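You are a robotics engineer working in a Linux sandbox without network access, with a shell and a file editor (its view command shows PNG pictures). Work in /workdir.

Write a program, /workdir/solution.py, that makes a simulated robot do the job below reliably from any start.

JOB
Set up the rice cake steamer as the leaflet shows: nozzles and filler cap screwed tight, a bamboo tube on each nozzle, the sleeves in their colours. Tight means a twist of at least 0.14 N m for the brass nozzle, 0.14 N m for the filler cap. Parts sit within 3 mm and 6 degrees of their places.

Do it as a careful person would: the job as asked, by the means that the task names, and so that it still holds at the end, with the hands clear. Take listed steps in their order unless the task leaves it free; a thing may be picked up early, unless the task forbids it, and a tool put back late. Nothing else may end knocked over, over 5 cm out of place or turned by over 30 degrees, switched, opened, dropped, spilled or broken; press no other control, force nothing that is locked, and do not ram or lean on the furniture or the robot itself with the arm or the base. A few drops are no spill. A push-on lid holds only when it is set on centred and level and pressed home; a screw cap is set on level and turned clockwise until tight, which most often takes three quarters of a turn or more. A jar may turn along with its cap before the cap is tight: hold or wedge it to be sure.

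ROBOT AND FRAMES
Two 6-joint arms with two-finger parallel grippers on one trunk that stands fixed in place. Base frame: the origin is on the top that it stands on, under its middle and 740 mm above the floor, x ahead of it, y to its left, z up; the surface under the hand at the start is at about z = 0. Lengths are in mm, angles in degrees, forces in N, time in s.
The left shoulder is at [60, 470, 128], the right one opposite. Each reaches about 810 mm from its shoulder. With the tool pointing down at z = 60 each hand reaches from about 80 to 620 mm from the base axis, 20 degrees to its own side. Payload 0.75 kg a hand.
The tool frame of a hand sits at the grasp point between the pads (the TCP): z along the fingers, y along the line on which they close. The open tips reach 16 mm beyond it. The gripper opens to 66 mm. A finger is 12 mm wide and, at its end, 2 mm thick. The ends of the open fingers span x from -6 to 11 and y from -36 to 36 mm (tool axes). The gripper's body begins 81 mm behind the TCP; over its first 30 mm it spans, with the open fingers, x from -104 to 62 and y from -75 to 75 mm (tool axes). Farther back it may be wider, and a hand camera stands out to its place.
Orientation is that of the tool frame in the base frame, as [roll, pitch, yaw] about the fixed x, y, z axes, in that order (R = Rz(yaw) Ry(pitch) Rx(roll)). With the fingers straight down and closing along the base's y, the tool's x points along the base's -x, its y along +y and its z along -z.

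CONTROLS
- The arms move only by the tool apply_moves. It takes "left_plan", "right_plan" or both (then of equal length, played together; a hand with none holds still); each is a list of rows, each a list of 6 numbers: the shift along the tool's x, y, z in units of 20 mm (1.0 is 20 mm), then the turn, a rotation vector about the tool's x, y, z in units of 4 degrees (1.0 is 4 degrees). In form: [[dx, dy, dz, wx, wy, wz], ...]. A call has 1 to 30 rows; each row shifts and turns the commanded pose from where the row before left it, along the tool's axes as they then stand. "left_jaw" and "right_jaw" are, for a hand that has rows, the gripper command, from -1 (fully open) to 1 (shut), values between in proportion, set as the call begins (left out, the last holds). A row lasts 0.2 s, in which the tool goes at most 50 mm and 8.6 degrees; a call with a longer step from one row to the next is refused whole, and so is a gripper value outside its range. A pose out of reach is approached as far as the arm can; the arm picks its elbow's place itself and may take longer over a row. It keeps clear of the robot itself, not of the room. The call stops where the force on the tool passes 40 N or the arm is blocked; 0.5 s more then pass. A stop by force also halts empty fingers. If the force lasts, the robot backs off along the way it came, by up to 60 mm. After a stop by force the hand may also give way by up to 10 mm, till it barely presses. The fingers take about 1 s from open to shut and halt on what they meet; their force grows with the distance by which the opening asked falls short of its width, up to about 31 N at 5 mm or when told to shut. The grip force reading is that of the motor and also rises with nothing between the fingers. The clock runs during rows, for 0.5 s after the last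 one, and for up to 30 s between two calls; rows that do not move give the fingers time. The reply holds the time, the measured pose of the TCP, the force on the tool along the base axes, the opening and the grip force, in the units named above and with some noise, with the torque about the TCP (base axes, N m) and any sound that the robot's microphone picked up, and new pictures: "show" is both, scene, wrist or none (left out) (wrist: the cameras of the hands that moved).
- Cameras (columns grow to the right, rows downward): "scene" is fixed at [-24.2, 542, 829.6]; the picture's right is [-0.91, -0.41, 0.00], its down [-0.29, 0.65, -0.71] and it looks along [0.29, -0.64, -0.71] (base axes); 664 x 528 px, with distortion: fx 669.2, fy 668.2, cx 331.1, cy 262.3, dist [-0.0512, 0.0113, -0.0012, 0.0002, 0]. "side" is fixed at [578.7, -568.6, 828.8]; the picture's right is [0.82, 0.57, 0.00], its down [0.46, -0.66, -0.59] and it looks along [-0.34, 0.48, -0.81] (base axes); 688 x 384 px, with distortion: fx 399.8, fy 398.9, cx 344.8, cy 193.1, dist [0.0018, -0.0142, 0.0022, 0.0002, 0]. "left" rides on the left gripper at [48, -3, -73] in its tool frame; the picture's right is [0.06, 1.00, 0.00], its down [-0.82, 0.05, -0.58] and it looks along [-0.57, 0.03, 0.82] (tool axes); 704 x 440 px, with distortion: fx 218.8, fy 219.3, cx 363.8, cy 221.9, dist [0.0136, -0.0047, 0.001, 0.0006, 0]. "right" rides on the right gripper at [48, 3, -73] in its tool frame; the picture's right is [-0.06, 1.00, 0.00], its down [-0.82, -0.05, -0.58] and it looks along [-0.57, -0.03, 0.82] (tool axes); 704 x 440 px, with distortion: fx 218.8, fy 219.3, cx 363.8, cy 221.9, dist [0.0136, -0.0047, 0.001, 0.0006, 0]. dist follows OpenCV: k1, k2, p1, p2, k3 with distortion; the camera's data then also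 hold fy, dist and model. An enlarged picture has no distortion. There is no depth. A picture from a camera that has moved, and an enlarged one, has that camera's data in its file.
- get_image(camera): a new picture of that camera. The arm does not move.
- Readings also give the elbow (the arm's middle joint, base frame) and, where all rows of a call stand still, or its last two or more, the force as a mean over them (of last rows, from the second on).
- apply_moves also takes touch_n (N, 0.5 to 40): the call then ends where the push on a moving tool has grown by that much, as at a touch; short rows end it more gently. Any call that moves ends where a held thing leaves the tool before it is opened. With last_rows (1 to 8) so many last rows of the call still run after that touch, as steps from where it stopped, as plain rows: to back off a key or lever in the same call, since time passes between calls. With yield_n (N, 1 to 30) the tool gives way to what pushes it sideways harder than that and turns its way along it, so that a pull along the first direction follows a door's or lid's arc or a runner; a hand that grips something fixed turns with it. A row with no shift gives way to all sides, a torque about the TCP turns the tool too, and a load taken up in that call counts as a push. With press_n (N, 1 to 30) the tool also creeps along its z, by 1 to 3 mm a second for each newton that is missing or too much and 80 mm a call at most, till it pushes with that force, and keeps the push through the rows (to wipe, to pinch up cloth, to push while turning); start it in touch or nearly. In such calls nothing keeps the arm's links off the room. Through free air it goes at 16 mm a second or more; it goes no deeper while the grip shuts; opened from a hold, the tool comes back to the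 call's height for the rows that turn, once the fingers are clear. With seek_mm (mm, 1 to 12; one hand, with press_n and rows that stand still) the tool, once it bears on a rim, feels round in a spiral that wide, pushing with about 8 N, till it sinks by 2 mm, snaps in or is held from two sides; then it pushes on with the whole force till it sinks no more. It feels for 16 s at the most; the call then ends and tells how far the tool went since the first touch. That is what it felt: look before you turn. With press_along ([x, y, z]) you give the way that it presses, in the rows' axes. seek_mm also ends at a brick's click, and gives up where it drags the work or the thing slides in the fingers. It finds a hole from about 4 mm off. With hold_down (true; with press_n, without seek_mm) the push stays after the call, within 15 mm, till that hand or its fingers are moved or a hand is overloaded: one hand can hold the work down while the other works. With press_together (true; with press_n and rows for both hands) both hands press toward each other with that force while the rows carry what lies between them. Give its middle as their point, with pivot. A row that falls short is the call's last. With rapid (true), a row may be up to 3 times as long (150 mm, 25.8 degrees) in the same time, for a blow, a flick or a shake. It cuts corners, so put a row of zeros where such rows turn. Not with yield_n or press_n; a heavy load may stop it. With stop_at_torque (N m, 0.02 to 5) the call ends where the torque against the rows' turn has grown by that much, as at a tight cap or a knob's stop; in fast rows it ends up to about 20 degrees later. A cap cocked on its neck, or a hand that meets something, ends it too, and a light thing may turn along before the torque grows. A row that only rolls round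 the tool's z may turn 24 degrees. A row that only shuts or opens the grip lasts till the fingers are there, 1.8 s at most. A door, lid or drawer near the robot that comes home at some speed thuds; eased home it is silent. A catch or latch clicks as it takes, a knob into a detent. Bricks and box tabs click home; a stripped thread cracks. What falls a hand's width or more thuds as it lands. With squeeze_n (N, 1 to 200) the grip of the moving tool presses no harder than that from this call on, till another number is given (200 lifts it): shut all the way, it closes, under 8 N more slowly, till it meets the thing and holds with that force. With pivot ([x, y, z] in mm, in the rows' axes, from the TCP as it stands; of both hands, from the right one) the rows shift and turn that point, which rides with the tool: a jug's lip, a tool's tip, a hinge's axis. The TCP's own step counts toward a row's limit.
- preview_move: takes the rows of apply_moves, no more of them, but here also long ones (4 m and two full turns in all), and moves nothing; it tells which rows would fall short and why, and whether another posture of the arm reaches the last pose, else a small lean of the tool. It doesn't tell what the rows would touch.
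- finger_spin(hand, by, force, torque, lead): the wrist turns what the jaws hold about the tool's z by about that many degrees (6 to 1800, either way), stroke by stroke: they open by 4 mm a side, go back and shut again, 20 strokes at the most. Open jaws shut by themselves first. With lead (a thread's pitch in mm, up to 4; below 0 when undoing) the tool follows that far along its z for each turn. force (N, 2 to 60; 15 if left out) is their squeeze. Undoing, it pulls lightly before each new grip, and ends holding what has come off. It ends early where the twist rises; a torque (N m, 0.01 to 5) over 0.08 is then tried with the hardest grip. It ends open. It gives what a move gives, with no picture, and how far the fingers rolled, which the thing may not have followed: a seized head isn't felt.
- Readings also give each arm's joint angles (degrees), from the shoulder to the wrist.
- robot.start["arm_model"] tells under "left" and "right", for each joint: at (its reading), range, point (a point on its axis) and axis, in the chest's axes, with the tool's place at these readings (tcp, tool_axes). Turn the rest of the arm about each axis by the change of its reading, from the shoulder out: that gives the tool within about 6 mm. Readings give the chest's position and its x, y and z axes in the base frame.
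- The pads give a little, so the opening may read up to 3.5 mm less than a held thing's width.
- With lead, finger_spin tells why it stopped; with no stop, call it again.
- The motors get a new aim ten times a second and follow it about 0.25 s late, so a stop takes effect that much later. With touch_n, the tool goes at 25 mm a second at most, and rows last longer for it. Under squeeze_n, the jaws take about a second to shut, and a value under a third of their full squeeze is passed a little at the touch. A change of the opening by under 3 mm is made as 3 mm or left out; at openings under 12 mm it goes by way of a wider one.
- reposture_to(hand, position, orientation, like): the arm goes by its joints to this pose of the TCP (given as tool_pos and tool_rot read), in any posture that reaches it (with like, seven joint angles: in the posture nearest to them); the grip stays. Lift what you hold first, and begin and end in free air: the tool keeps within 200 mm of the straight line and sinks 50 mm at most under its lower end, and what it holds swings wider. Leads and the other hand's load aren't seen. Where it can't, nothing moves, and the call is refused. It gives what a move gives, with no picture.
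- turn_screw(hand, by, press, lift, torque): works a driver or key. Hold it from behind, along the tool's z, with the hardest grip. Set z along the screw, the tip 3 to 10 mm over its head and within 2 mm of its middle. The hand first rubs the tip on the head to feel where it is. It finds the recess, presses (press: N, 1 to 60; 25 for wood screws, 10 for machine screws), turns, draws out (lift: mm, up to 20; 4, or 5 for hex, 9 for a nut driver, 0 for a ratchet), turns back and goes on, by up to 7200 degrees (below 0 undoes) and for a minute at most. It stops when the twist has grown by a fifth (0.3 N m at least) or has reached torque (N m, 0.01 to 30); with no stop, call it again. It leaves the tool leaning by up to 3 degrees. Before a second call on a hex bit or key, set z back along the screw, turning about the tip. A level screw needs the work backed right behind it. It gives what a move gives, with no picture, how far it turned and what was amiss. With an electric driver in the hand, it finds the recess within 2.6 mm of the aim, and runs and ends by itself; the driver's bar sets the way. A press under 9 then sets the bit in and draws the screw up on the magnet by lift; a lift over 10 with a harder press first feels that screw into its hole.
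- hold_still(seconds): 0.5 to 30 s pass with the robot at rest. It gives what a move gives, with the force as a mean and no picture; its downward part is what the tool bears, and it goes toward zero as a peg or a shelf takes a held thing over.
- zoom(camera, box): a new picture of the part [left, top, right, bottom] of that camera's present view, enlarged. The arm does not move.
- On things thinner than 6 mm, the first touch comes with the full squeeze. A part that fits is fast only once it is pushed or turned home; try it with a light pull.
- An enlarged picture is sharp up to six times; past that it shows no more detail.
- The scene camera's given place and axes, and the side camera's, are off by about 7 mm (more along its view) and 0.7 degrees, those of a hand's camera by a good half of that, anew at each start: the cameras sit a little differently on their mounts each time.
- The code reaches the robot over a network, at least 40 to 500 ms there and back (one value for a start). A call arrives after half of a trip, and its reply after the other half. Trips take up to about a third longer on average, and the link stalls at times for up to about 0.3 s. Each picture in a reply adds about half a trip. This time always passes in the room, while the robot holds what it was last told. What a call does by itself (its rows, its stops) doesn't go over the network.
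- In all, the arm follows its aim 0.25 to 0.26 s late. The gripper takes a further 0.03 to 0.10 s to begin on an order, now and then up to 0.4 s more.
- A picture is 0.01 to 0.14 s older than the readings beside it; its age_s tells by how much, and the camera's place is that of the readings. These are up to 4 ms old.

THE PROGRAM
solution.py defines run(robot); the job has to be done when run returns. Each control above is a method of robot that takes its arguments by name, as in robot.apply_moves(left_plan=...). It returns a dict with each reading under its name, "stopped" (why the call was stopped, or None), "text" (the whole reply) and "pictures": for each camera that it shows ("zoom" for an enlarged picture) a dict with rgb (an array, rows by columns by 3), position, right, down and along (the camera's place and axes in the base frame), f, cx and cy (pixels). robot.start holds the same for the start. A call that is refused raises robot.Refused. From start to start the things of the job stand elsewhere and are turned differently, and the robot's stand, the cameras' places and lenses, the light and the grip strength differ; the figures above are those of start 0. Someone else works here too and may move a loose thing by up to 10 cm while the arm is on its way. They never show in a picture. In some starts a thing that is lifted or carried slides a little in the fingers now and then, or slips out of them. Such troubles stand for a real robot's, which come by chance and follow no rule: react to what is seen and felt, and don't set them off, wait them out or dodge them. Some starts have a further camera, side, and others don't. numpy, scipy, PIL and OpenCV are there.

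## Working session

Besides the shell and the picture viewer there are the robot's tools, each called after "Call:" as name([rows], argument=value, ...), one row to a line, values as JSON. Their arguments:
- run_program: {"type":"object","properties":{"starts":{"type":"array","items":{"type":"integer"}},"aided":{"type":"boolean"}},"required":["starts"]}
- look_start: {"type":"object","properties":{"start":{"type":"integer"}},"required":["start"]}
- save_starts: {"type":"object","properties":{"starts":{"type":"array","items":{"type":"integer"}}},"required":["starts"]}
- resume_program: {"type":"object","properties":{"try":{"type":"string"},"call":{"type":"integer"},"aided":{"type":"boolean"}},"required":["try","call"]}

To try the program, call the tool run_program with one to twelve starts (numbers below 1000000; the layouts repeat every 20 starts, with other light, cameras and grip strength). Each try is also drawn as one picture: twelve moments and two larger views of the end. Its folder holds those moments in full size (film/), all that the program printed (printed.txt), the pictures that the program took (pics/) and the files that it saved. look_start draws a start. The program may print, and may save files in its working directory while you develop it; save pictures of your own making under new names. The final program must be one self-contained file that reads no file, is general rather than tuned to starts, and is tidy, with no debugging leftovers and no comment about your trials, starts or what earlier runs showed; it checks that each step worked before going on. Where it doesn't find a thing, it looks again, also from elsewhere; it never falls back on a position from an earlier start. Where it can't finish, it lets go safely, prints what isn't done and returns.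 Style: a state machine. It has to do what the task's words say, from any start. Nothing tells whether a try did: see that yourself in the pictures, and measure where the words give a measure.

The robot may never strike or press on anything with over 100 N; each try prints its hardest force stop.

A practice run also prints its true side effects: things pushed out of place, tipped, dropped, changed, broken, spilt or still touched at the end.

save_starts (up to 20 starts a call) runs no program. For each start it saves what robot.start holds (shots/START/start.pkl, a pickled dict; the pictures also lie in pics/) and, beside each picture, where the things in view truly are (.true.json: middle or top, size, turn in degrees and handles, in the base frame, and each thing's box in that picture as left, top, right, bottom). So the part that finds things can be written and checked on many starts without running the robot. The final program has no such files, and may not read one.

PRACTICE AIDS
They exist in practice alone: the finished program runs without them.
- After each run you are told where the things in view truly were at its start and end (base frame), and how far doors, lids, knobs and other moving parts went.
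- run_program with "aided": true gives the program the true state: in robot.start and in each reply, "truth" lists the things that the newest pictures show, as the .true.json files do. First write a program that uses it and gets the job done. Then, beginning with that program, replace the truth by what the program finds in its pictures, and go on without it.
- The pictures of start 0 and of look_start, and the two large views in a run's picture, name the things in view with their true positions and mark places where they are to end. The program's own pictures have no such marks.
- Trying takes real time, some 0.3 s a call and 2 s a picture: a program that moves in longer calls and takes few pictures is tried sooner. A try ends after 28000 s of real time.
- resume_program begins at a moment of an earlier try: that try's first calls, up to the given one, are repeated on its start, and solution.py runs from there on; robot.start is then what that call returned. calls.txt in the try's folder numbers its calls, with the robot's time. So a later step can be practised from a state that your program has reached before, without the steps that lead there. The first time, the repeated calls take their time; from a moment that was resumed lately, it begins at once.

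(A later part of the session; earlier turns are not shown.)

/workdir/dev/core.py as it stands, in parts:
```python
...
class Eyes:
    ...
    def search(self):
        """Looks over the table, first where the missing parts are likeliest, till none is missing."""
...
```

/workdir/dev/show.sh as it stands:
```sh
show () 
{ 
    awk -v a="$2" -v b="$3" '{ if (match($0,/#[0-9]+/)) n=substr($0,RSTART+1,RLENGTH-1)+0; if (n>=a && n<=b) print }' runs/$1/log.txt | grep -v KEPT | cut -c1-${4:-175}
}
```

Call:
run_program(starts=[604,613,616,617,601,602,605,606,608,609,610,611], aided=true)

```text
start 604: the program ran to its end; ended at 912 s after 588 calls; force stops 0; side effects: none; picture: runs/027_start604/film.png
truly, at the start (base frame, mm): steamer boiler middle [199.0, -7.0, 45.0], turned 10.0 degrees; bamboo tube middle [94.0, -315.0, 55.0], turned -42.0 degrees; red rattan sleeve middle [273.0, -197.0, 24.0], turned -94.0 degrees; bamboo tube middle [267.0, -277.0, 59.0], turned -94.0 degrees; yellow rattan sleeve middle [362.0, -204.0, 24.0], turned -94.0 degrees; bamboo tube middle [357.0, -283.0, 59.0], turned -94.0 degrees; green rattan sleeve middle [85.0, -230.0, 20.0], turned -14.0 degrees; brass nozzle middle [156.0, 232.0, 22.0], turned -100.0 degrees; brass nozzle middle [218.0, 296.0, 22.0], turned -100.0 degrees; brass nozzle middle [264.0, 212.0, 22.0], turned -100.0 degrees; filler cap middle [322.0, 278.0, 14.0], turned -100.0 degrees; bamboo tray middle [270.0, -237.0, 9.0], turned -94.0 degrees; nozzle tray middle [232.0, 258.0, 7.0], turned -100.0 degrees; rice cake steamer leaflet middle [539.0, 38.0, 133.0], turned -89.0 degrees
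truly, at the end (base frame, mm): steamer boiler middle [198.0, -4.0, 45.0], turned 10.0 degrees; bamboo tube middle [146.0, 1.0, 148.0], turned 86.0 degrees; red rattan sleeve middle [146.0, 1.0, 150.0], turned -82.0 degrees; bamboo tube middle [190.0, 47.0, 148.0], turned -73.0 degrees; yellow rattan sleeve middle [190.0, 47.0, 150.0], turned -68.0 degrees; bamboo tube middle [245.0, 18.0, 148.0], turned -41.0 degrees; green rattan sleeve middle [245.0, 18.0, 150.0], turned 57.0 degrees; brass nozzle middle [189.0, 47.0, 96.0], turned 37.0 degrees; brass nozzle middle [146.0, 1.0, 96.0], turned 26.0 degrees; brass nozzle middle [245.0, 18.0, 96.0], turned 39.0 degrees; filler cap middle [206.0, -51.0, 88.0], turned -7.0 degrees; nozzle tray middle [232.0, 258.0, 7.0], turned -100.0 degrees; bamboo tray middle [270.0, -237.0, 9.0], turned -94.0 degrees; salt shaker middle [300.0, -770.0, 158.0], turned -90.0 degrees
Setback: the yellow sleeve is not where it was
The steamer is set up.
cpu 75

start 613: the program ran to its end; ended at 1050 s after 613 calls; force stops 0; side effects: none; picture: runs/027_start613/film.png
truly, at the start (base frame, mm): steamer boiler middle [334.0, 40.0, 45.0], turned -176.0 degrees; bamboo tube middle [181.0, -251.0, 55.0], turned 72.0 degrees; red rattan sleeve middle [363.0, -161.0, 24.0], turned -90.0 degrees; bamboo tube middle [363.0, -241.0, 59.0], turned -90.0 degrees; yellow rattan sleeve middle [453.0, -161.0, 24.0], turned -90.0 degrees; bamboo tube middle [453.0, -241.0, 59.0], turned -90.0 degrees; green rattan sleeve middle [256.0, -174.0, 24.0], turned 21.0 degrees; brass nozzle middle [271.0, 267.0, 22.0], turned -95.0 degrees; brass nozzle middle [327.0, 337.0, 22.0], turned -95.0 degrees; brass nozzle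 middle [381.0, 258.0, 22.0], turned -95.0 degrees; filler cap middle [432.0, 329.0, 14.0], turned -95.0 degrees; bamboo tray middle [363.0, -201.0, 9.0], turned -90.0 degrees; nozzle tray middle [344.0, 301.0, 7.0], turned -95.0 degrees; rice cake steamer leaflet middle [640.0, 19.0, 133.0], turned -90.0 degrees
truly, at the end (base frame, mm): steamer boiler middle [334.0, 43.0, 45.0], turned -176.0 degrees; bamboo tube middle [338.0, -9.0, 148.0], turned 60.0 degrees; red rattan sleeve middle [387.0, 32.0, 150.0], turned -134.0 degrees; bamboo tube middle [386.0, 32.0, 148.0], turned -87.0 degrees; yellow rattan sleeve middle [339.0, -9.0, 150.0], turned -41.0 degrees; bamboo tube middle [286.0, 24.0, 149.0], turned -70.0 degrees; green rattan sleeve middle [287.0, 24.0, 150.0], turned 19.0 degrees; brass nozzle middle [285.0, 26.0, 96.0], turned 41.0 degrees; brass nozzle middle [338.0, -9.0, 96.0], turned 17.0 degrees; brass nozzle middle [386.0, 33.0, 96.0], turned 30.0 degrees; filler cap middle [331.0, 91.0, 88.0], turned 3.0 degrees; nozzle tray middle [345.0, 301.0, 7.0], turned -95.0 degrees; bamboo tray middle [363.0, -201.0, 9.0], turned -90.0 degrees
Setback: the red sleeve is not home
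The steamer is set up.
cpu 82

start 616: the program ran to its end; ended at 1087 s after 595 calls; force stops 0; side effects: none; picture: runs/027_start616/film.png
truly, at the start (base frame, mm): steamer boiler middle [258.0, -13.0, 45.0], turned -174.0 degrees; bamboo tube middle [-57.0, -195.0, 55.0], turned -155.0 degrees; red rattan sleeve middle [253.0, -208.0, 24.0], turned -88.0 degrees; bamboo tube middle [256.0, -288.0, 59.0], turned -88.0 degrees; yellow rattan sleeve middle [343.0, -205.0, 24.0], turned -88.0 degrees; bamboo tube middle [346.0, -285.0, 59.0], turned -88.0 degrees; green rattan sleeve middle [170.0, -286.0, 24.0], turned 0.0 degrees; brass nozzle middle [163.0, 200.0, 22.0], turned -103.0 degrees; brass nozzle middle [228.0, 262.0, 22.0], turned -103.0 degrees; brass nozzle middle [270.0, 175.0, 22.0], turned -103.0 degrees; filler cap middle [331.0, 238.0, 14.0], turned -103.0 degrees; bamboo tray middle [255.0, -248.0, 9.0], turned -88.0 degrees; nozzle tray middle [240.0, 223.0, 7.0], turned -103.0 degrees; rice cake steamer leaflet middle [539.0, -48.0, 133.0], turned -92.0 degrees
truly, at the end (base frame, mm): steamer boiler middle [257.0, -10.0, 45.0], turned -176.0 degrees; bamboo tube middle [308.0, -20.0, 148.0], turned 165.0 degrees; red rattan sleeve middle [308.0, -20.0, 150.0], turned -84.0 degrees; bamboo tube middle [208.0, -27.0, 148.0], turned -55.0 degrees; yellow rattan sleeve middle [261.0, -61.0, 150.0], turned -40.0 degrees; bamboo tube middle [261.0, -62.0, 148.0], turned -38.0 degrees; green rattan sleeve middle [208.0, -27.0, 150.0], turned 79.0 degrees; brass nozzle middle [309.0, -20.0, 96.0], turned 59.0 degrees; brass nozzle middle [208.0, -27.0, 96.0], turned 20.0 degrees; brass nozzle middle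 [261.0, -62.0, 96.0], turned 29.0 degrees; filler cap middle [254.0, 38.0, 88.0], turned 22.0 degrees; bamboo tray middle [255.0, -248.0, 9.0], turned -88.0 degrees; nozzle tray middle [240.0, 223.0, 7.0], turned -103.0 degrees
The steamer is set up.
cpu 73

start 617: the program ran to its end; ended at 1088 s after 600 calls; force stops 0; side effects: none; picture: runs/027_start617/film.png
truly, at the start (base frame, mm): steamer boiler middle [213.0, 3.0, 45.0], turned -93.0 degrees; bamboo tube middle [34.0, -323.0, 55.0], turned -93.0 degrees; red rattan sleeve middle [216.0, -207.0, 24.0], turned -89.0 degrees; bamboo tube middle [217.0, -287.0, 59.0], turned -89.0 degrees; yellow rattan sleeve middle [306.0, -206.0, 24.0], turned -89.0 degrees; bamboo tube middle [307.0, -286.0, 59.0], turned -89.0 degrees; green rattan sleeve middle [133.0, -219.0, 24.0], turned -55.0 degrees; brass nozzle middle [131.0, 217.0, 22.0], turned -95.0 degrees; brass nozzle middle [187.0, 287.0, 22.0], turned -95.0 degrees; brass nozzle middle [240.0, 207.0, 22.0], turned -95.0 degrees; filler cap middle [292.0, 278.0, 14.0], turned -95.0 degrees; rice cake steamer leaflet middle [482.0, 12.0, 133.0], turned -87.0 degrees; bamboo tray middle [217.0, -247.0, 9.0], turned -89.0 degrees; nozzle tray middle [204.0, 251.0, 7.0], turned -95.0 degrees
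truly, at the end (base frame, mm): steamer boiler middle [213.0, 8.0, 45.0], turned -91.0 degrees; bamboo tube middle [226.0, -42.0, 148.0], turned 1.0 degrees; red rattan sleeve middle [227.0, 58.0, 150.0], turned -66.0 degrees; bamboo tube middle [227.0, 58.0, 149.0], turned -91.0 degrees; yellow rattan sleeve middle [266.0, 8.0, 150.0], turned -60.0 degrees; bamboo tube middle [265.0, 8.0, 148.0], turned -44.0 degrees; green rattan sleeve middle [227.0, -42.0, 150.0], turned -71.0 degrees; brass nozzle middle [227.0, 58.0, 96.0], turned 74.0 degrees; brass nozzle middle [226.0, -43.0, 96.0], turned 48.0 degrees; brass nozzle middle [265.0, 7.0, 96.0], turned 33.0 degrees; filler cap middle [165.0, 8.0, 88.0], turned 14.0 degrees; nozzle tray middle [204.0, 250.0, 7.0], turned -95.0 degrees; bamboo tray middle [218.0, -247.0, 9.0], turned -89.0 degrees
Setback: the red sleeve is not home
The steamer is set up.
cpu 70

start 601: the program ran to its end; ended at 1051 s after 650 calls; force stops 0; side effects: none; picture: runs/027_start601/film.png
truly, at the start (base frame, mm): steamer boiler middle [305.0, -51.0, 45.0], turned -91.0 degrees; bamboo tube middle [142.0, -340.0, 55.0], turned 44.0 degrees; red rattan sleeve middle [320.0, -261.0, 24.0], turned -87.0 degrees; bamboo tube middle [325.0, -340.0, 59.0], turned -87.0 degrees; yellow rattan sleeve middle [410.0, -255.0, 24.0], turned -87.0 degrees; bamboo tube middle [414.0, -335.0, 59.0], turned -87.0 degrees; green rattan sleeve middle [132.0, -236.0, 20.0], turned 54.0 degrees; brass nozzle middle [223.0, 180.0, 22.0], turned -103.0 degrees; brass nozzle middle [288.0, 242.0, 22.0], turned -103.0 degrees; brass nozzle middle [330.0, 156.0, 22.0], turned -103.0 degrees; filler cap middle [390.0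, 219.0, 14.0], turned -103.0 degrees; bamboo tray middle [322.0, -300.0, 9.0], turned -87.0 degrees; nozzle tray middle [300.0, 204.0, 7.0], turned -103.0 degrees; rice cake steamer leaflet middle [580.0, -55.0, 133.0], turned -90.0 degrees
truly, at the end (base frame, mm): steamer boiler middle [303.0, -52.0, 45.0], turned -100.0 degrees; bamboo tube middle [307.0, -105.0, 148.0], turned -86.0 degrees; red rattan sleeve middle [325.0, -6.0, 150.0], turned -52.0 degrees; bamboo tube middle [325.0, -5.0, 148.0], turned -53.0 degrees; yellow rattan sleeve middle [354.0, -62.0, 150.0], turned -51.0 degrees; bamboo tube middle [354.0, -61.0, 148.0], turned -38.0 degrees; green rattan sleeve middle [307.0, -105.0, 150.0], turned -4.0 degrees; brass nozzle middle [307.0, -104.0, 96.0], turned 66.0 degrees; brass nozzle middle [354.0, -61.0, 96.0], turned 167.0 degrees; brass nozzle middle [325.0, -5.0, 96.0], turned 56.0 degrees; filler cap middle [256.0, -43.0, 88.0], turned 4.0 degrees; bamboo tray middle [322.0, -300.0, 9.0], turned -87.0 degrees; nozzle tray middle [300.0, 204.0, 7.0], turned -103.0 degrees
Setback: the nozzle is not where it was
Setback: the green sleeve is not where it was
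The steamer is set up.
cpu 84

start 602: the program ran to its end; ended at 908 s after 566 calls; force stops 0; side effects: none; picture: runs/027_start602/film.png
truly, at the start (base frame, mm): steamer boiler middle [266.0, 55.0, 45.0], turned -90.0 degrees; bamboo tube middle [218.0, -267.0, 59.0], turned -139.0 degrees; red rattan sleeve middle [313.0, -158.0, 24.0], turned -89.0 degrees; bamboo tube middle [314.0, -238.0, 59.0], turned -89.0 degrees; yellow rattan sleeve middle [403.0, -157.0, 24.0], turned -89.0 degrees; bamboo tube middle [404.0, -237.0, 59.0], turned -89.0 degrees; green rattan sleeve middle [134.0, -279.0, 20.0], turned 132.0 degrees; brass nozzle middle [210.0, 265.0, 22.0], turned -96.0 degrees; brass nozzle middle [268.0, 335.0, 22.0], turned -96.0 degrees; brass nozzle middle [320.0, 253.0, 22.0], turned -96.0 degrees; filler cap middle [372.0, 323.0, 14.0], turned -96.0 degrees; bamboo tray middle [314.0, -198.0, 9.0], turned -89.0 degrees; nozzle tray middle [284.0, 298.0, 7.0], turned -96.0 degrees; rice cake steamer leaflet middle [567.0, -7.0, 133.0], turned -90.0 degrees
truly, at the end (base frame, mm): steamer boiler middle [266.0, 56.0, 45.0], turned -90.0 degrees; bamboo tube middle [279.0, 106.0, 148.0], turned -157.0 degrees; red rattan sleeve middle [280.0, 105.0, 150.0], turned -90.0 degrees; bamboo tube middle [318.0, 56.0, 148.0], turned -27.0 degrees; yellow rattan sleeve middle [318.0, 55.0, 150.0], turned -45.0 degrees; bamboo tube middle [280.0, 6.0, 148.0], turned -75.0 degrees; green rattan sleeve middle [279.0, 5.0, 150.0], turned 55.0 degrees; brass nozzle middle [318.0, 56.0, 96.0], turned 38.0 degrees; brass nozzle middle [279.0, 6.0, 96.0], turned 16.0 degrees; brass nozzle middle [279.0, 106.0, 96.0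], turned 46.0 degrees; filler cap middle [218.0, 56.0, 88.0], turned 6.0 degrees; nozzle tray middle [284.0, 298.0, 7.0], turned -96.0 degrees; bamboo tray middle [313.0, -198.0, 9.0], turned -89.0 degrees; chilli pot lid middle [350.0, -795.0, 132.0], turned -90.0 degrees
The steamer is set up.
cpu 58

start 605: the program ran to its end; ended at 1093 s after 660 calls; force stops 0; side effects: none; picture: runs/027_start605/film.png
truly, at the start (base frame, mm): steamer boiler middle [316.0, -60.0, 45.0], turned -88.0 degrees; bamboo tube middle [283.0, -288.0, 59.0], turned -147.0 degrees; red rattan sleeve middle [355.0, -250.0, 24.0], turned -90.0 degrees; bamboo tube middle [355.0, -330.0, 59.0], turned -90.0 degrees; yellow rattan sleeve middle [445.0, -250.0, 24.0], turned -90.0 degrees; bamboo tube middle [445.0, -330.0, 59.0], turned -90.0 degrees; green rattan sleeve middle [191.0, -248.0, 20.0], turned 115.0 degrees; brass nozzle middle [262.0, 171.0, 22.0], turned -102.0 degrees; brass nozzle middle [326.0, 234.0, 22.0], turned -102.0 degrees; brass nozzle middle [369.0, 148.0, 22.0], turned -102.0 degrees; filler cap middle [429.0, 212.0, 14.0], turned -102.0 degrees; nozzle tray middle [338.0, 196.0, 7.0], turned -102.0 degrees; bamboo tray middle [355.0, -290.0, 9.0], turned -90.0 degrees; rice cake steamer leaflet middle [616.0, -48.0, 133.0], turned -91.0 degrees
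truly, at the end (base frame, mm): steamer boiler middle [316.0, -62.0, 45.0], turned -89.0 degrees; bamboo tube middle [329.0, -12.0, 148.0], turned -105.0 degrees; red rattan sleeve middle [329.0, -11.0, 150.0], turned -164.0 degrees; bamboo tube middle [368.0, -61.0, 148.0], turned -60.0 degrees; yellow rattan sleeve middle [368.0, -61.0, 150.0], turned -74.0 degrees; bamboo tube middle [331.0, -112.0, 148.0], turned -89.0 degrees; green rattan sleeve middle [330.0, -113.0, 150.0], turned 115.0 degrees; brass nozzle middle [368.0, -61.0, 96.0], turned -45.0 degrees; brass nozzle middle [329.0, -12.0, 96.0], turned -16.0 degrees; brass nozzle middle [331.0, -112.0, 96.0], turned 45.0 degrees; filler cap middle [268.0, -63.0, 88.0], turned 26.0 degrees; bamboo tray middle [354.0, -290.0, 9.0], turned -90.0 degrees; nozzle tray middle [338.0, 196.0, 7.0], turned -102.0 degrees; soy sauce cruet middle [400.0, 730.0, 171.0], turned -90.0 degrees
The steamer is set up.
cpu 79

start 606: the program ran to its end; ended at 1029 s after 624 calls; force stops 1, the hardest at 40 N; side effects: none; picture: runs/027_start606/film.png
truly, at the start (base frame, mm): steamer boiler middle [262.0, -60.0, 45.0], turned -17.0 degrees; bamboo tube middle [228.0, -315.0, 59.0], turned -78.0 degrees; red rattan sleeve middle [294.0, -245.0, 24.0], turned -91.0 degrees; bamboo tube middle [294.0, -325.0, 59.0], turned -91.0 degrees; yellow rattan sleeve middle [384.0, -246.0, 24.0], turned -91.0 degrees; bamboo tube middle [384.0, -326.0, 59.0], turned -91.0 degrees; green rattan sleeve middle [134.0, -263.0, 20.0], turned 72.0 degrees; brass nozzle middle [228.0, 153.0, 22.0], turned -98.0 degrees; brass nozzle middle [287.0, 220.0, 22.0], turned -98.0 degrees; brass nozzle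 middle [337.0, 138.0, 22.0], turned -98.0 degrees; filler cap middle [391.0, 206.0, 14.0], turned -98.0 degrees; bamboo tray middle [294.0, -285.0, 9.0], turned -91.0 degrees; nozzle tray middle [302.0, 183.0, 7.0], turned -98.0 degrees; rice cake steamer leaflet middle [579.0, -26.0, 133.0], turned -89.0 degrees
truly, at the end (base frame, mm): steamer boiler middle [263.0, -62.0, 45.0], turned -19.0 degrees; bamboo tube middle [315.0, -66.0, 148.0], turned 7.0 degrees; red rattan sleeve middle [221.0, -32.0, 150.0], turned -110.0 degrees; bamboo tube middle [220.0, -32.0, 148.0], turned -81.0 degrees; yellow rattan sleeve middle [280.0, -12.0, 150.0], turned -80.0 degrees; bamboo tube middle [280.0, -13.0, 148.0], turned -51.0 degrees; green rattan sleeve middle [315.0, -66.0, 150.0], turned 99.0 degrees; brass nozzle middle [220.0, -32.0, 96.0], turned 39.0 degrees; brass nozzle middle [280.0, -13.0, 96.0], turned 36.0 degrees; brass nozzle middle [315.0, -66.0, 96.0], turned 36.0 degrees; filler cap middle [247.0, -107.0, 88.0], turned -127.0 degrees; bamboo tray middle [294.0, -285.0, 9.0], turned -91.0 degrees; soy sauce cruet middle [350.0, 730.0, 171.0], turned -90.0 degrees; nozzle tray middle [303.0, 183.0, 7.0], turned -98.0 degrees; vinegar cruet middle [440.0, 730.0, 171.0], turned -90.0 degrees; polvoron press leaflet middle [364.0, 830.0, 443.0], turned -90.0 degrees
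The steamer is set up.
cpu 70

start 608: the program ran to its end; ended at 976 s after 590 calls; force stops 0; side effects: none; picture: runs/027_start608/film.png
truly, at the start (base frame, mm): steamer boiler middle [342.0, 61.0, 45.0], turned -177.0 degrees; bamboo tube middle [116.0, -159.0, 55.0], turned -21.0 degrees; red rattan sleeve middle [366.0, -162.0, 24.0], turned -86.0 degrees; bamboo tube middle [371.0, -242.0, 59.0], turned -86.0 degrees; yellow rattan sleeve middle [456.0, -156.0, 24.0], turned -86.0 degrees; bamboo tube middle [461.0, -236.0, 59.0], turned -86.0 degrees; green rattan sleeve middle [158.0, -243.0, 20.0], turned 132.0 degrees; brass nozzle middle [278.0, 239.0, 22.0], turned -93.0 degrees; brass nozzle middle [332.0, 311.0, 22.0], turned -93.0 degrees; brass nozzle middle [388.0, 233.0, 22.0], turned -93.0 degrees; filler cap middle [437.0, 305.0, 14.0], turned -93.0 degrees; bamboo tray middle [369.0, -202.0, 9.0], turned -86.0 degrees; nozzle tray middle [350.0, 275.0, 7.0], turned -93.0 degrees; rice cake steamer leaflet middle [640.0, 39.0, 133.0], turned -90.0 degrees
truly, at the end (base frame, mm): steamer boiler middle [339.0, 68.0, 45.0], turned -179.0 degrees; bamboo tube middle [390.0, 54.0, 149.0], turned 13.0 degrees; red rattan sleeve middle [389.0, 55.0, 150.0], turned -132.0 degrees; bamboo tube middle [290.0, 54.0, 148.0], turned -64.0 degrees; yellow rattan sleeve middle [341.0, 17.0, 150.0], turned -72.0 degrees; bamboo tube middle [341.0, 16.0, 148.0], turned -37.0 degrees; green rattan sleeve middle [291.0, 54.0, 150.0], turned -152.0 degrees; brass nozzle middle [289.0, 53.0, 96.0], turned 28.0 degrees; brass nozzle middle [340.0, 16.0, 96.0], turned 26.0 degrees; brass nozzle middle [390.0, 56.0,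 96.0], turned 34.0 degrees; filler cap middle [338.0, 116.0, 88.0], turned 25.0 degrees; nozzle tray middle [350.0, 275.0, 7.0], turned -93.0 degrees; bamboo tray middle [369.0, -202.0, 9.0], turned -86.0 degrees
The steamer is set up.
cpu 82

start 609: the program ran to its end; ended at 950 s after 571 calls; force stops 0; side effects: none; picture: runs/027_start609/film.png
truly, at the start (base frame, mm): steamer boiler middle [203.0, -16.0, 45.0], turned -171.0 degrees; bamboo tube middle [82.0, -310.0, 55.0], turned -107.0 degrees; red rattan sleeve middle [255.0, -200.0, 24.0], turned -90.0 degrees; bamboo tube middle [255.0, -280.0, 59.0], turned -90.0 degrees; yellow rattan sleeve middle [345.0, -200.0, 24.0], turned -90.0 degrees; bamboo tube middle [345.0, -280.0, 59.0], turned -90.0 degrees; green rattan sleeve middle [90.0, -231.0, 20.0], turned -3.0 degrees; brass nozzle middle [185.0, 185.0, 22.0], turned -94.0 degrees; brass nozzle middle [240.0, 257.0, 22.0], turned -94.0 degrees; brass nozzle middle [294.0, 178.0, 22.0], turned -94.0 degrees; filler cap middle [344.0, 249.0, 14.0], turned -94.0 degrees; bamboo tray middle [255.0, -240.0, 9.0], turned -90.0 degrees; rice cake steamer leaflet middle [520.0, -77.0, 133.0], turned -91.0 degrees; nozzle tray middle [257.0, 220.0, 7.0], turned -94.0 degrees
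truly, at the end (base frame, mm): steamer boiler middle [202.0, -13.0, 45.0], turned -171.0 degrees; bamboo tube middle [210.0, -64.0, 148.0], turned 156.0 degrees; red rattan sleeve middle [254.0, -19.0, 150.0], turned -98.0 degrees; bamboo tube middle [254.0, -19.0, 148.0], turned -55.0 degrees; yellow rattan sleeve middle [210.0, -64.0, 150.0], turned -37.0 degrees; bamboo tube middle [154.0, -33.0, 148.0], turned -67.0 degrees; green rattan sleeve middle [154.0, -33.0, 150.0], turned 48.0 degrees; brass nozzle middle [209.0, -64.0, 96.0], turned 34.0 degrees; brass nozzle middle [253.0, -19.0, 96.0], turned 40.0 degrees; brass nozzle middle [154.0, -34.0, 96.0], turned -31.0 degrees; filler cap middle [195.0, 34.0, 88.0], turned 2.0 degrees; bamboo tray middle [255.0, -240.0, 9.0], turned -90.0 degrees; nozzle tray middle [257.0, 220.0, 7.0], turned -94.0 degrees
Setback: the cap is not where it was
The steamer is set up.
cpu 72

start 610: the program ran to its end; ended at 900 s after 579 calls; force stops 0; side effects: none; picture: runs/027_start610/film.png
truly, at the start (base frame, mm): steamer boiler middle [229.0, -6.0, 45.0], turned -91.0 degrees; bamboo tube middle [184.0, -296.0, 59.0], turned 100.0 degrees; red rattan sleeve middle [255.0, -200.0, 24.0], turned -90.0 degrees; bamboo tube middle [255.0, -280.0, 59.0], turned -90.0 degrees; yellow rattan sleeve middle [345.0, -200.0, 24.0], turned -90.0 degrees; bamboo tube middle [345.0, -280.0, 59.0], turned -90.0 degrees; green rattan sleeve middle [85.0, -212.0, 20.0], turned -20.0 degrees; brass nozzle middle [187.0, 189.0, 22.0], turned -79.0 degrees; brass nozzle middle [221.0, 272.0, 22.0], turned -79.0 degrees; brass nozzle middle [295.0, 210.0, 22.0], turned -79.0 degrees; filler cap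 middle [324.0, 292.0, 14.0], turned -79.0 degrees; rice cake steamer leaflet middle [530.0, 14.0, 133.0], turned -86.0 degrees; bamboo tray middle [255.0, -240.0, 9.0], turned -90.0 degrees; nozzle tray middle [248.0, 241.0, 7.0], turned -79.0 degrees
truly, at the end (base frame, mm): steamer boiler middle [229.0, -5.0, 45.0], turned -90.0 degrees; bamboo tube middle [281.0, -5.0, 148.0], turned -143.0 degrees; red rattan sleeve middle [243.0, 46.0, 150.0], turned -167.0 degrees; bamboo tube middle [243.0, -55.0, 148.0], turned -88.0 degrees; yellow rattan sleeve middle [282.0, -4.0, 150.0], turned -60.0 degrees; bamboo tube middle [243.0, 46.0, 148.0], turned -47.0 degrees; green rattan sleeve middle [243.0, -54.0, 150.0], turned -50.0 degrees; brass nozzle middle [243.0, 46.0, 96.0], turned 69.0 degrees; brass nozzle middle [243.0, -55.0, 96.0], turned 49.0 degrees; brass nozzle middle [281.0, -5.0, 96.0], turned 55.0 degrees; filler cap middle [181.0, -4.0, 88.0], turned 34.0 degrees; bamboo tray middle [255.0, -240.0, 9.0], turned -90.0 degrees; nozzle tray middle [248.0, 241.0, 7.0], turned -79.0 degrees
The steamer is set up.
cpu 69

start 611: the program ran to its end; ended at 1091 s after 646 calls; force stops 1, the hardest at 40 N; side effects: none; picture: runs/027_start611/film.png
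truly, at the start (base frame, mm): steamer boiler middle [331.0, -7.0, 45.0], turned 167.0 degrees; bamboo tube middle [263.0, -268.0, 59.0], turned -90.0 degrees; red rattan sleeve middle [353.0, -188.0, 24.0], turned -90.0 degrees; bamboo tube middle [353.0, -268.0, 59.0], turned -90.0 degrees; yellow rattan sleeve middle [443.0, -188.0, 24.0], turned -90.0 degrees; bamboo tube middle [443.0, -268.0, 59.0], turned -90.0 degrees; green rattan sleeve middle [125.0, -274.0, 20.0], turned 0.0 degrees; brass nozzle middle [262.0, 189.0, 22.0], turned -90.0 degrees; brass nozzle middle [313.0, 264.0, 22.0], turned -90.0 degrees; brass nozzle middle [372.0, 189.0, 22.0], turned -90.0 degrees; filler cap middle [418.0, 263.0, 14.0], turned -90.0 degrees; bamboo tray middle [353.0, -228.0, 9.0], turned -90.0 degrees; nozzle tray middle [332.0, 229.0, 7.0], turned -90.0 degrees; rice cake steamer leaflet middle [620.0, -4.0, 133.0], turned -87.0 degrees
truly, at the end (base frame, mm): steamer boiler middle [329.0, -8.0, 45.0], turned 162.0 degrees; bamboo tube middle [373.0, -36.0, 148.0], turned -64.0 degrees; red rattan sleeve middle [373.0, -36.0, 150.0], turned -124.0 degrees; bamboo tube middle [277.0, -5.0, 148.0], turned -64.0 degrees; yellow rattan sleeve middle [314.0, -57.0, 150.0], turned -48.0 degrees; bamboo tube middle [313.0, -57.0, 148.0], turned -50.0 degrees; green rattan sleeve middle [278.0, -5.0, 150.0], turned -3.0 degrees; brass nozzle middle [313.0, -58.0, 96.0], turned -180.0 degrees; brass nozzle middle [373.0, -36.0, 96.0], turned -157.0 degrees; brass nozzle middle [277.0, -6.0, 96.0], turned 45.0 degrees; filler cap middle [344.0, 37.0, 88.0], turned 30.0 degrees; nozzle tray middle [332.0, 229.0, 7.0], turned -90.0 degrees; bamboo tray middle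 [352.0, -228.0, 9.0], turned -90.0 degrees; soy sauce cruet middle [400.0, 780.0, 171.0], turned -90.0 degrees
The steamer is set up.
cpu 79
```

```bash
cd /workdir; cat > dev/summ.py <<'E'
import sys,glob,re
for run in sorted(glob.glob('/workdir/runs/%s_*'%sys.argv[1])):
    L=open(run+'/log.txt').read().split('\n'); tw=[]; cur=None; mis=[]; tot=0; last=None
    for l in L:
        s=l.strip()
        if s.startswith('> screw'): cur=[]; tot=0; q=None
        elif cur is not None and s.startswith('roll'):
            a=float(s.split()[1]); t=float(re.search(r'tw(-?[\d.]+)',s)[1]); cur.append((a,float(s.split()[3]),t))
        elif cur is not None and s.startswith(('> withdraw','SETBACK')):
            n=sum(1 for c in cur if c[0]>20); tw.append('%d:%.2f'%(n,sorted(c[2] for c in cur[-3:])[len(cur[-3:])//2]) if cur else '-'); cur=None
        if s.startswith('MISFIT'): mis.append(float(re.search(r' (\d+\.\d\d) off',s)[1]))
    print(run[-3:],'tw',' '.join(tw),'| misfit max %.2f last7 %s'%(max(mis),mis[-7:]))
    for l in L:
        if 'SETBACK' in l or '!!' in l and 'force' in l: print('    ',l.strip()[:130])
E
python3 dev/summ.py 027
```

```text
601 tw 4:0.27 5:0.37 5:0.28 5:0.28 | misfit max 0.22 last7 [0.02, 0.14, 0.14, 0.08, 0.2, 0.18, 0.08]
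     SETBACK the nozzle is not where it was #330 t568
     SETBACK the green sleeve is not where it was #599 t975
602 tw 4:0.45 5:0.46 5:0.30 5:0.30 | misfit max 0.36 last7 [0.36, 0.28, 0.05, 0.17, 0.09, 0.12, 0.05]
604 tw 4:0.29 5:0.30 5:0.28 5:0.36 | misfit max 0.36 last7 [0.17, 0.12, 0.36, 0.32, 0.16, 0.2, 0.06]
     SETBACK the yellow sleeve is not where it was #469 t736
605 tw 4:0.29 5:0.30 5:0.28 5:0.37 | misfit max 0.49 last7 [0.11, 0.18, 0.13, 0.15, 0.19, 0.18, 0.08]
606 tw 4:0.29 5:0.32 5:0.29 5:0.34 | misfit max 0.38 last7 [0.31, 0.17, 0.09, 0.21, 0.14, 0.2, 0.09]
     SETBACK the right arm stopped in row 4 (right hand): the force on the tool passed its limit at 40 N (the readings are from after t
608 tw 4:0.41 5:0.37 5:0.30 5:0.32 | misfit max 0.87 last7 [0.87, 0.57, 0.42, 0.29, 0.57, 0.64, 0.27]
609 tw 4:0.27 5:0.28 5:0.28 5:0.29 | misfit max 0.39 last7 [0.06, 0.06, 0.2, 0.19, 0.1, 0.09, 0.07]
     SETBACK the cap is not where it was #53 t92
610 tw 4:0.27 5:0.43 5:0.36 5:0.30 | misfit max 0.31 last7 [0.24, 0.09, 0.14, 0.14, 0.31, 0.29, 0.03]
611 tw 4:0.29 5:0.28 5:0.29 5:0.27 | misfit max 0.38 last7 [0.1, 0.04, 0.17, 0.12, 0.16, 0.29, 0.29]
     SETBACK the right arm stopped in row 2 (right hand): the force on the tool passed its limit at 40 N (the readings are from after t
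613 tw 4:0.32 5:0.42 5:0.39 5:0.29 | misfit max 0.81 last7 [0.44, 0.47, 0.48, 0.43, 0.38, 0.48, 0.09]
     SETBACK the red sleeve is not home #514 t874
616 tw 4:0.33 5:0.28 5:0.27 5:0.31 | misfit max 0.55 last7 [0.31, 0.22, 0.36, 0.27, 0.55, 0.4, 0.09]
617 tw 4:0.32 5:0.45 5:0.29 5:0.27 | misfit max 0.67 last7 [0.67, 0.31, 0.19, 0.33, 0.16, 0.16, 0.09]
     SETBACK the red sleeve is not home #503 t915
```

```bash
cd /workdir; for d in runs/027_*; do echo $d $(stat -c %y $d/k0*_choose.pkl | sort | head -1 | cut -c12-19) $(stat -c %y $d/log.txt | cut -c12-19); done; . dev/show.sh; grep -n "MISFIT\|> take_hold\|> review\|> slide\|> straighten\|> push" runs/027_start608/log.txt | cut -c1-120 | tail -32
```

```text
runs/027_start601 14:16:15 14:40:02
runs/027_start602 14:16:37 14:36:46
runs/027_start604 14:16:15 14:37:04
runs/027_start605 14:16:39 14:40:33
runs/027_start606 14:16:20 14:39:05
runs/027_start608 14:16:38 14:39:04
runs/027_start609 14:17:02 14:38:01
runs/027_start610 14:16:29 14:37:05
runs/027_start611 14:17:07 14:40:54
runs/027_start613 14:16:57 14:39:41
runs/027_start616 14:17:05 14:40:23
runs/027_start617 14:16:21 14:40:15
395: MISFIT the cap 3 0.05 off [ 0.  -0.1 -0.1] tilt 0.2
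494: MISFIT the nozzle 1 0.06 off [ 0.1  0.  -0.3] tilt 0.4
600: MISFIT the nozzle 0 0.11 off [-0.1 -0.1  0.1] tilt 0.6
698: MISFIT the nozzle 2 0.11 off [-0.2  0.   0.2] tilt 0.3
743: > push #373 t649 left tube
767: MISFIT the tube 0 0.14 off [-0.3 -0.3  0.1] tilt 0.5
810: > push #415 t710 right tube
833: MISFIT the tube 2 0.40 off [0.7 0.3 0.9] tilt 0.3
879: > push #459 t768 right tube
902: MISFIT the tube 1 0.59 off [ 0.9 -0.9  1.2] tilt 0.4
948: > slide #503 t839 left sleeve:red
968: MISFIT the tube 0 0.47 off [ 1.1 -0.   0.8] tilt 2.0
969: MISFIT the red sleeve 0 0.39 off [ 1.1 -0.3 -0.4] tilt 1.7
1010: > slide #537 t893 right sleeve:green
1029: MISFIT the tube 2 0.44 off [-0.   0.7  1.1] tilt 1.2
1030: MISFIT the green sleeve 2 0.50 off [-0.4  1.3  0.6] tilt 0.6
1071: > slide #569 t942 right sleeve:yellow
1091: MISFIT the tube 1 0.59 off [-0.5  0.3  1.7] tilt 0.6
1092: MISFIT the yellow sleeve 1 0.63 off [-0.6  0.6  1.7] tilt 0.2
1096:> review #580 t957
1107: MISFIT the tube 0 0.87 off [ 1.5 -0.3  2.1] tilt 2.0
1108: MISFIT the red sleeve 0 0.57 off [ 1.4 -0.7  0.6] tilt 1.8
1118: MISFIT the tube 1 0.42 off [ 0.2 -0.7  1.1] tilt 0.6
1119: MISFIT the yellow sleeve 1 0.29 off [ 0.2 -0.7  0.4] tilt 0.4
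1129: MISFIT the tube 2 0.57 off [-0.4  1.1  1.3] tilt 1.1
1130: MISFIT the green sleeve 2 0.64 off [-0.7  1.8  0.5] tilt 1.2
1138: MISFIT the cap 3 0.27 off [ 0.2 -0.8  0.1] tilt 0.3
```

```bash
cd /workdir; for s in 613 617; do echo == $s; grep -n "MISFIT\|> take_hold\|> review\|> slide\|> straighten\|> push" runs/027_start$s/log.txt | cut -c1-120 | sed -n '5,22p'; done
```

```text
== 613
768: > push #379 t677 right tube
789: MISFIT the tube 0 0.30 off [-0.4  0.8 -0. ] tilt 1.4
832: > push #418 t733 right tube
855: MISFIT the tube 2 0.16 off [ 0.4 -0.2 -0.2] tilt 0.3
902: > push #463 t796 right tube
923: MISFIT the tube 1 0.21 off [ 0.1 -0.5  0.4] tilt 0.2
967: > slide #503 t856 right sleeve:red
986: MISFIT the tube 0 0.63 off [-1.1  1.2  1. ] tilt 2.0
987: MISFIT the red sleeve 0 0.69 off [-1.3  1.4  0.9] tilt 1.9
995:> take_hold #514 t874
1006: MISFIT the tube 0 0.61 off [-1.5  1.   0.2] tilt 2.3
1007: MISFIT the red sleeve 0 0.81 off [-2.1  1.3 -0.4] tilt 2.4
1019: > slide #523 t896 left sleeve:red
1035: MISFIT the tube 0 0.37 off [0.5 0.4 0.9] tilt 1.1
1036: MISFIT the red sleeve 0 0.41 off [0.7 1.  0.2] tilt 1.2
1080: > slide #556 t950 left sleeve:green
1099: MISFIT the tube 2 0.45 off [1.  0.8 0.5] tilt 1.7
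1100: MISFIT the green sleeve 2 0.49 off [0.7 1.3 0.1] tilt 1.1
== 617
656: > push #368 t696 right tube
680: MISFIT the tube 0 0.19 off [-0.1 -0.6 -0.3] tilt 0.4
723: > push #410 t762 right tube
747: MISFIT the tube 1 0.32 off [ 0.1 -0.8  0.5] tilt 0.2
787: > push #449 t824 right tube
809: MISFIT the tube 2 0.24 off [0.5 0.1 0.5] tilt 0.5
855: > slide #492 t898 left sleeve:red
874: MISFIT the tube 0 0.57 off [ 1.  -0.9  1. ] tilt 1.8
875: MISFIT the red sleeve 0 0.67 off [ 1.1 -1.5  0.8] tilt 1.6
883:> take_hold #503 t915
892: MISFIT the tube 0 0.57 off [ 1.  -0.9  1.1] tilt 1.8
893: MISFIT the red sleeve 0 0.67 off [ 1.1 -1.4  0.9] tilt 1.7
907: > slide #513 t933 left sleeve:red
923: MISFIT the tube 0 0.41 off [ 0.5 -0.2  1.1] tilt 1.0
924: MISFIT the red sleeve 0 0.15 off [ 0.5  0.  -0.3] tilt 0.7
966: > slide #544 t986 right sleeve:yellow
985: MISFIT the tube 1 0.32 off [-0.2  0.7  0.7] tilt 1.0
986: MISFIT the yellow sleeve 1 0.24 off [0.4 0.6 0.3] tilt 1.2
```

```bash
cd /workdir; sed -n '955,987p' runs/027_start613/log.txt | grep -v KEPT | cut -c1-150;  echo; sed -n '848,862p' runs/027_start617/log.txt | grep -v KEPT| cut -c1-150; echo; sed -n '941,955p' runs/027_start608/log.txt | grep -v KEPT| cut -c1-150
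```

```text
 > enter #495 t844 right
  glide r [396.3  35.2 244. ] F[10. 18.  5.] tw-0.03 o40.0 miss [ 0.9  0.9 -3.1] rot [-0.4 -0.2 -0.1] 
  > sight_held #496 t846 right
   fit #497 0.95 n156 rot [-0.1 -0.   0. ] d [-0.1 -0.   0. ] at [395.3  34.5 215. ] tilt 0.7 | red rattan s [-6.  1. -0.] tilt 1
  glide r [396.   33.9 238.5] F[ 8. 15.  3.] tw0.04 o40.0 miss [ 0.4 -0.3 -1.5] rot [-0.1  0.3 -0.2] 
  glide r [395.9  33.7 235.2] F[10. 18.  4.] tw-0.12 o40.0 miss [ 0.5 -0.5  0.2] rot [-0.2  0.1 -0.1] 
  glide r [393.5  35.  232. ] F[10. 15.  5.] tw-0.05 o40.0 miss [-2.   0.8 -3.1] rot [-0.2  0.1 -0.1] 
  glide r [395.2  34.4 234.5] F[ 2.  2. -5.] tw0.06 o40.0 miss [-0.2  0.3 -0.6] rot [ 0.   0.1 -0. ] 
  glide r [395.   33.6 219.5] F[ 9. 16.  3.] tw-0.04 o40.0 miss [-0.2 -0.4 -0.6] rot [0.1 0.1 0. ] 
  glide r [395.8  34.3 210.3] F[ -8. -13.  -4.] tw-0.01 o40.0 miss [ 0.5  0.3 -9.8] rot [-0.9  0.7  0. ] f4
> fasten #503 t856
 > slide #503 t856 right sleeve:red
  glide r [394.3  34.2 195.5] F[10. 16.  2.] tw-0.05 o40.0 miss [-0.7  0.  -2. ] rot [-0.4 -0.1  0.3] 
  glide r [394.2  33.9 185. ] F[2. 5. 4.] tw-0.02 o40.0 miss [-0.8  0.   0.2] rot [ 0.   0.1 -0.1] 
  glide r [394.6  33.9 170.4] F[-4. -7.  1.] tw0.05 o40.0 miss [-0.5 -0.1 -1.6] rot [-0.1  0.2 -0.1] 
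  glide r [394.5  33.8 160.8] F[-0. -0.  5.] tw-0.06 o40.0 miss [-0.6 -0.2  1.6] rot [-0.1  0.2  0.1] 
  glide r [394.6  34.5 159. ] F[-4. -4. 11.] tw0.02 o40.0 miss [-0.5  0.5 -0.1] rot [ 0.2 -0.5 -0. ] f7
  jaws 55.0 r [394.7  34.5 159.1] F[-1. -1.  0.] tw0.08 o55.2
 > withdraw #510 t868 right
  glide r [394.3  33.9 171.7] F[ 2.  3. -7.] tw0.02 o55.2 miss [-0.4 -0.6  4.5] rot [ 0.4 -0.1 -0.3] 
  glide r [395.5  34.  217.8] F[-5. -7. -5.] tw0.01 o55.2 miss [ 0.9 -0.5 -1.3] rot [-0.2  0.   0. ] 
> check #512 t872
 > inspect #512 t872 right sleeve:red
  travel r [364.6 -36.8 261.2] F[-7. -8. -6.] tw-0.02 o66.0 [ 52.  25.  50.   8.  89. -27.]
  > sight_boiler #513 t874 right
   fit #514 0.89 n295 rot [-0.  -0.1 -0.2] d [-2.2 -0.8 -0.2] at [341.1  42.   -0.2] tilt 0.1 | steamer boil [-7.  1.  7.] tilt 0
  fit #514 0.95 n68 rot [-1.5  1.4 -0. ] d [2.4 2.8 0.8] at [392.   32.1  94.1] tilt 2.0 | bamboo tube [-6.  1. -0.] tilt 2
  fit #514 0.96 n68 rot [-1.4  1.3 -0. ] d [ 2.4  2.5 -2. ] at [392.   32.1  94.3] tilt 1.9 | bamboo tube [-6.  2. -0.] tilt 2
  fit #514 0.91 n35 rot [ 0.3  0.2 -0. ] d [ 0.2  0.  -0.1] at [392.9  33.3 131.4] tilt 1.9 | red rattan s [-6.  1. -1.] tilt 2
  fit #514 0.90 n34 rot [ 0.7 -0.1 -0. ] d [-0.1 -0.5 -2.6] at [392.8  33.1 131.9] tilt 1.4 | red rattan s [-6.  2. -2.] tilt 2
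 MISFIT the tube 0 0.63 off [-1.1  1.2  1. ] tilt 2.0
 MISFIT the red sleeve 0 0.69 off [-1.3  1.4  0.9] tilt 1.9

  glide l [223.8  55.2 237.2] F[-1. -0. -5.] tw-0.04 o39.4 miss [-1.1 -0.7  0.9] rot [-0.3  0.3  0.3] 
  glide l [226.1  56.1 235.9] F[-0. -2.  1.] tw-0.07 o39.4 miss [ 1.4  0.5 -0.5] rot [ 0.2 -0.1 -0.2] 
  glide l [225.3  55.6 236.7] F[ 2. -5. -0.] tw0.08 o39.4 miss [ 0.6 -0.2  0.3] rot [-0.1 -0.2 -0.1] 
  glide l [224.9  55.6 222.3] F[-1.  0.  5.] tw0.06 o39.4 miss [ 0.1 -0.3  0.9] rot [-0.1 -0.   0.1] 
  glide l [224.5  56.7 217.5] F[0. 2. 0.] tw-0.01 o39.4 miss [-0.3  0.9 -3.9] rot [0.5 0.2 0.2] f4
> fasten #492 t898
 > slide #492 t898 left sleeve:red
  glide l [223.6  56.8 200.6] F[ 1. -1.  5.] tw0.04 o39.2 miss [-1.7  0.7 -2.6] rot [0.6 0.3 0.1] 
  glide l [225.   55.9 189.5] F[-2.  1.  5.] tw0.06 o39.2 miss [-0.2 -0.6  0.5] rot [ 0.   0.  -0.2] 
  glide l [225.3  57.4 175.7] F[-0. -0.  4.] tw0.08 o39.2 miss [0.3 0.6 1.1] rot [-0.6 -0.2  0.1] 
  glide l [225.5  56.6 161.1] F[-2.  0.  8.] tw-0.01 o39.2 miss [0.4 0.  0.8] rot [-0.1 -0.2 -0. ] 
  glide l [225.5  56.3 161. ] F[-4. 10.  9.] tw-0.17 o39.2 miss [ 0.4 -0.2  0.7] rot [ 0.  -0.  -0.1] f7
  jaws 55.0 l [225.4  56.7 161.1] F[ 1. -4. -3.] tw-0.10 o55.3
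 > withdraw #499 t909 left

  glide l [383.1  54.5 233.3] F[ 8. -6.  4.] tw0.04 o38.9 miss [-0.8 -0.1 -1.9] rot [ 0.2 -0.  -0.1] 
  glide l [382.8  54.9 233.7] F[-1.  1. -3.] tw0.05 o38.9 miss [-1.2  0.2 -1.4] rot [0.1 0.3 0.1] 
  glide l [384.4  55.1 235.2] F[-7.  4. -6.] tw0.03 o38.9 miss [0.4 0.3 0.1] rot [-0.1  0.1  0.2] 
  glide l [384.   52.5 221.3] F[ 2. -2.  5.] tw0.02 o38.6 miss [ 0.  -2.4  1.2] rot [-0.3 -0.   0.1] 
  glide l [383.5  53.8 218.9] F[ 10. -11.   7.] tw-0.11 o38.6 miss [-0.4 -0.9 -1.3] rot [-0.4 -0.1 -0.5] f4
> fasten #503 t839
 > slide #503 t839 left sleeve:red
  glide l [384.4  52.5 218. ] F[ 5. -4. 16.] tw0.02 o38.6 miss [ 0.6 -2.1 11.1] rot [-0.8 -0.6  0.2] 
  glide l [385.2  51.6 216.1] F[ 5. -4. 16.] tw0.08 o38.6 miss [ 1.7 -3.8 21.2] rot [-2.3 -1.1  0.3] 
  glide l [384.5  53.8 189.3] F[ 3. -3.  6.] tw0.03 o38.6 miss [ 1.  -0.6  6.5] rot [-0.4 -1.2  0.1] 
  glide l [385.1  54.4 171.7] F[ 2. -2.  5.] tw-0.08 o38.6 miss [1.2 0.3 0.9] rot [ 0.2 -0.4 -0.5] 
  glide l [384.6  54.7 159.3] F[ 2. -2.  7.] tw-0.07 o38.6 miss [0.4 0.5 0.6] rot [ 0.1  0.2 -0.1] 
  glide l [384.4  55.  158.9] F[ 8. -6.  7.] tw0.06 o38.6 miss [0.3 0.7 0.2] rot [-0.4 -0.2  0.3] f7
  jaws 55.0 l [383.5  56.  158.5] F[ 4. -4.  1.] tw-0.07 o54.8
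```

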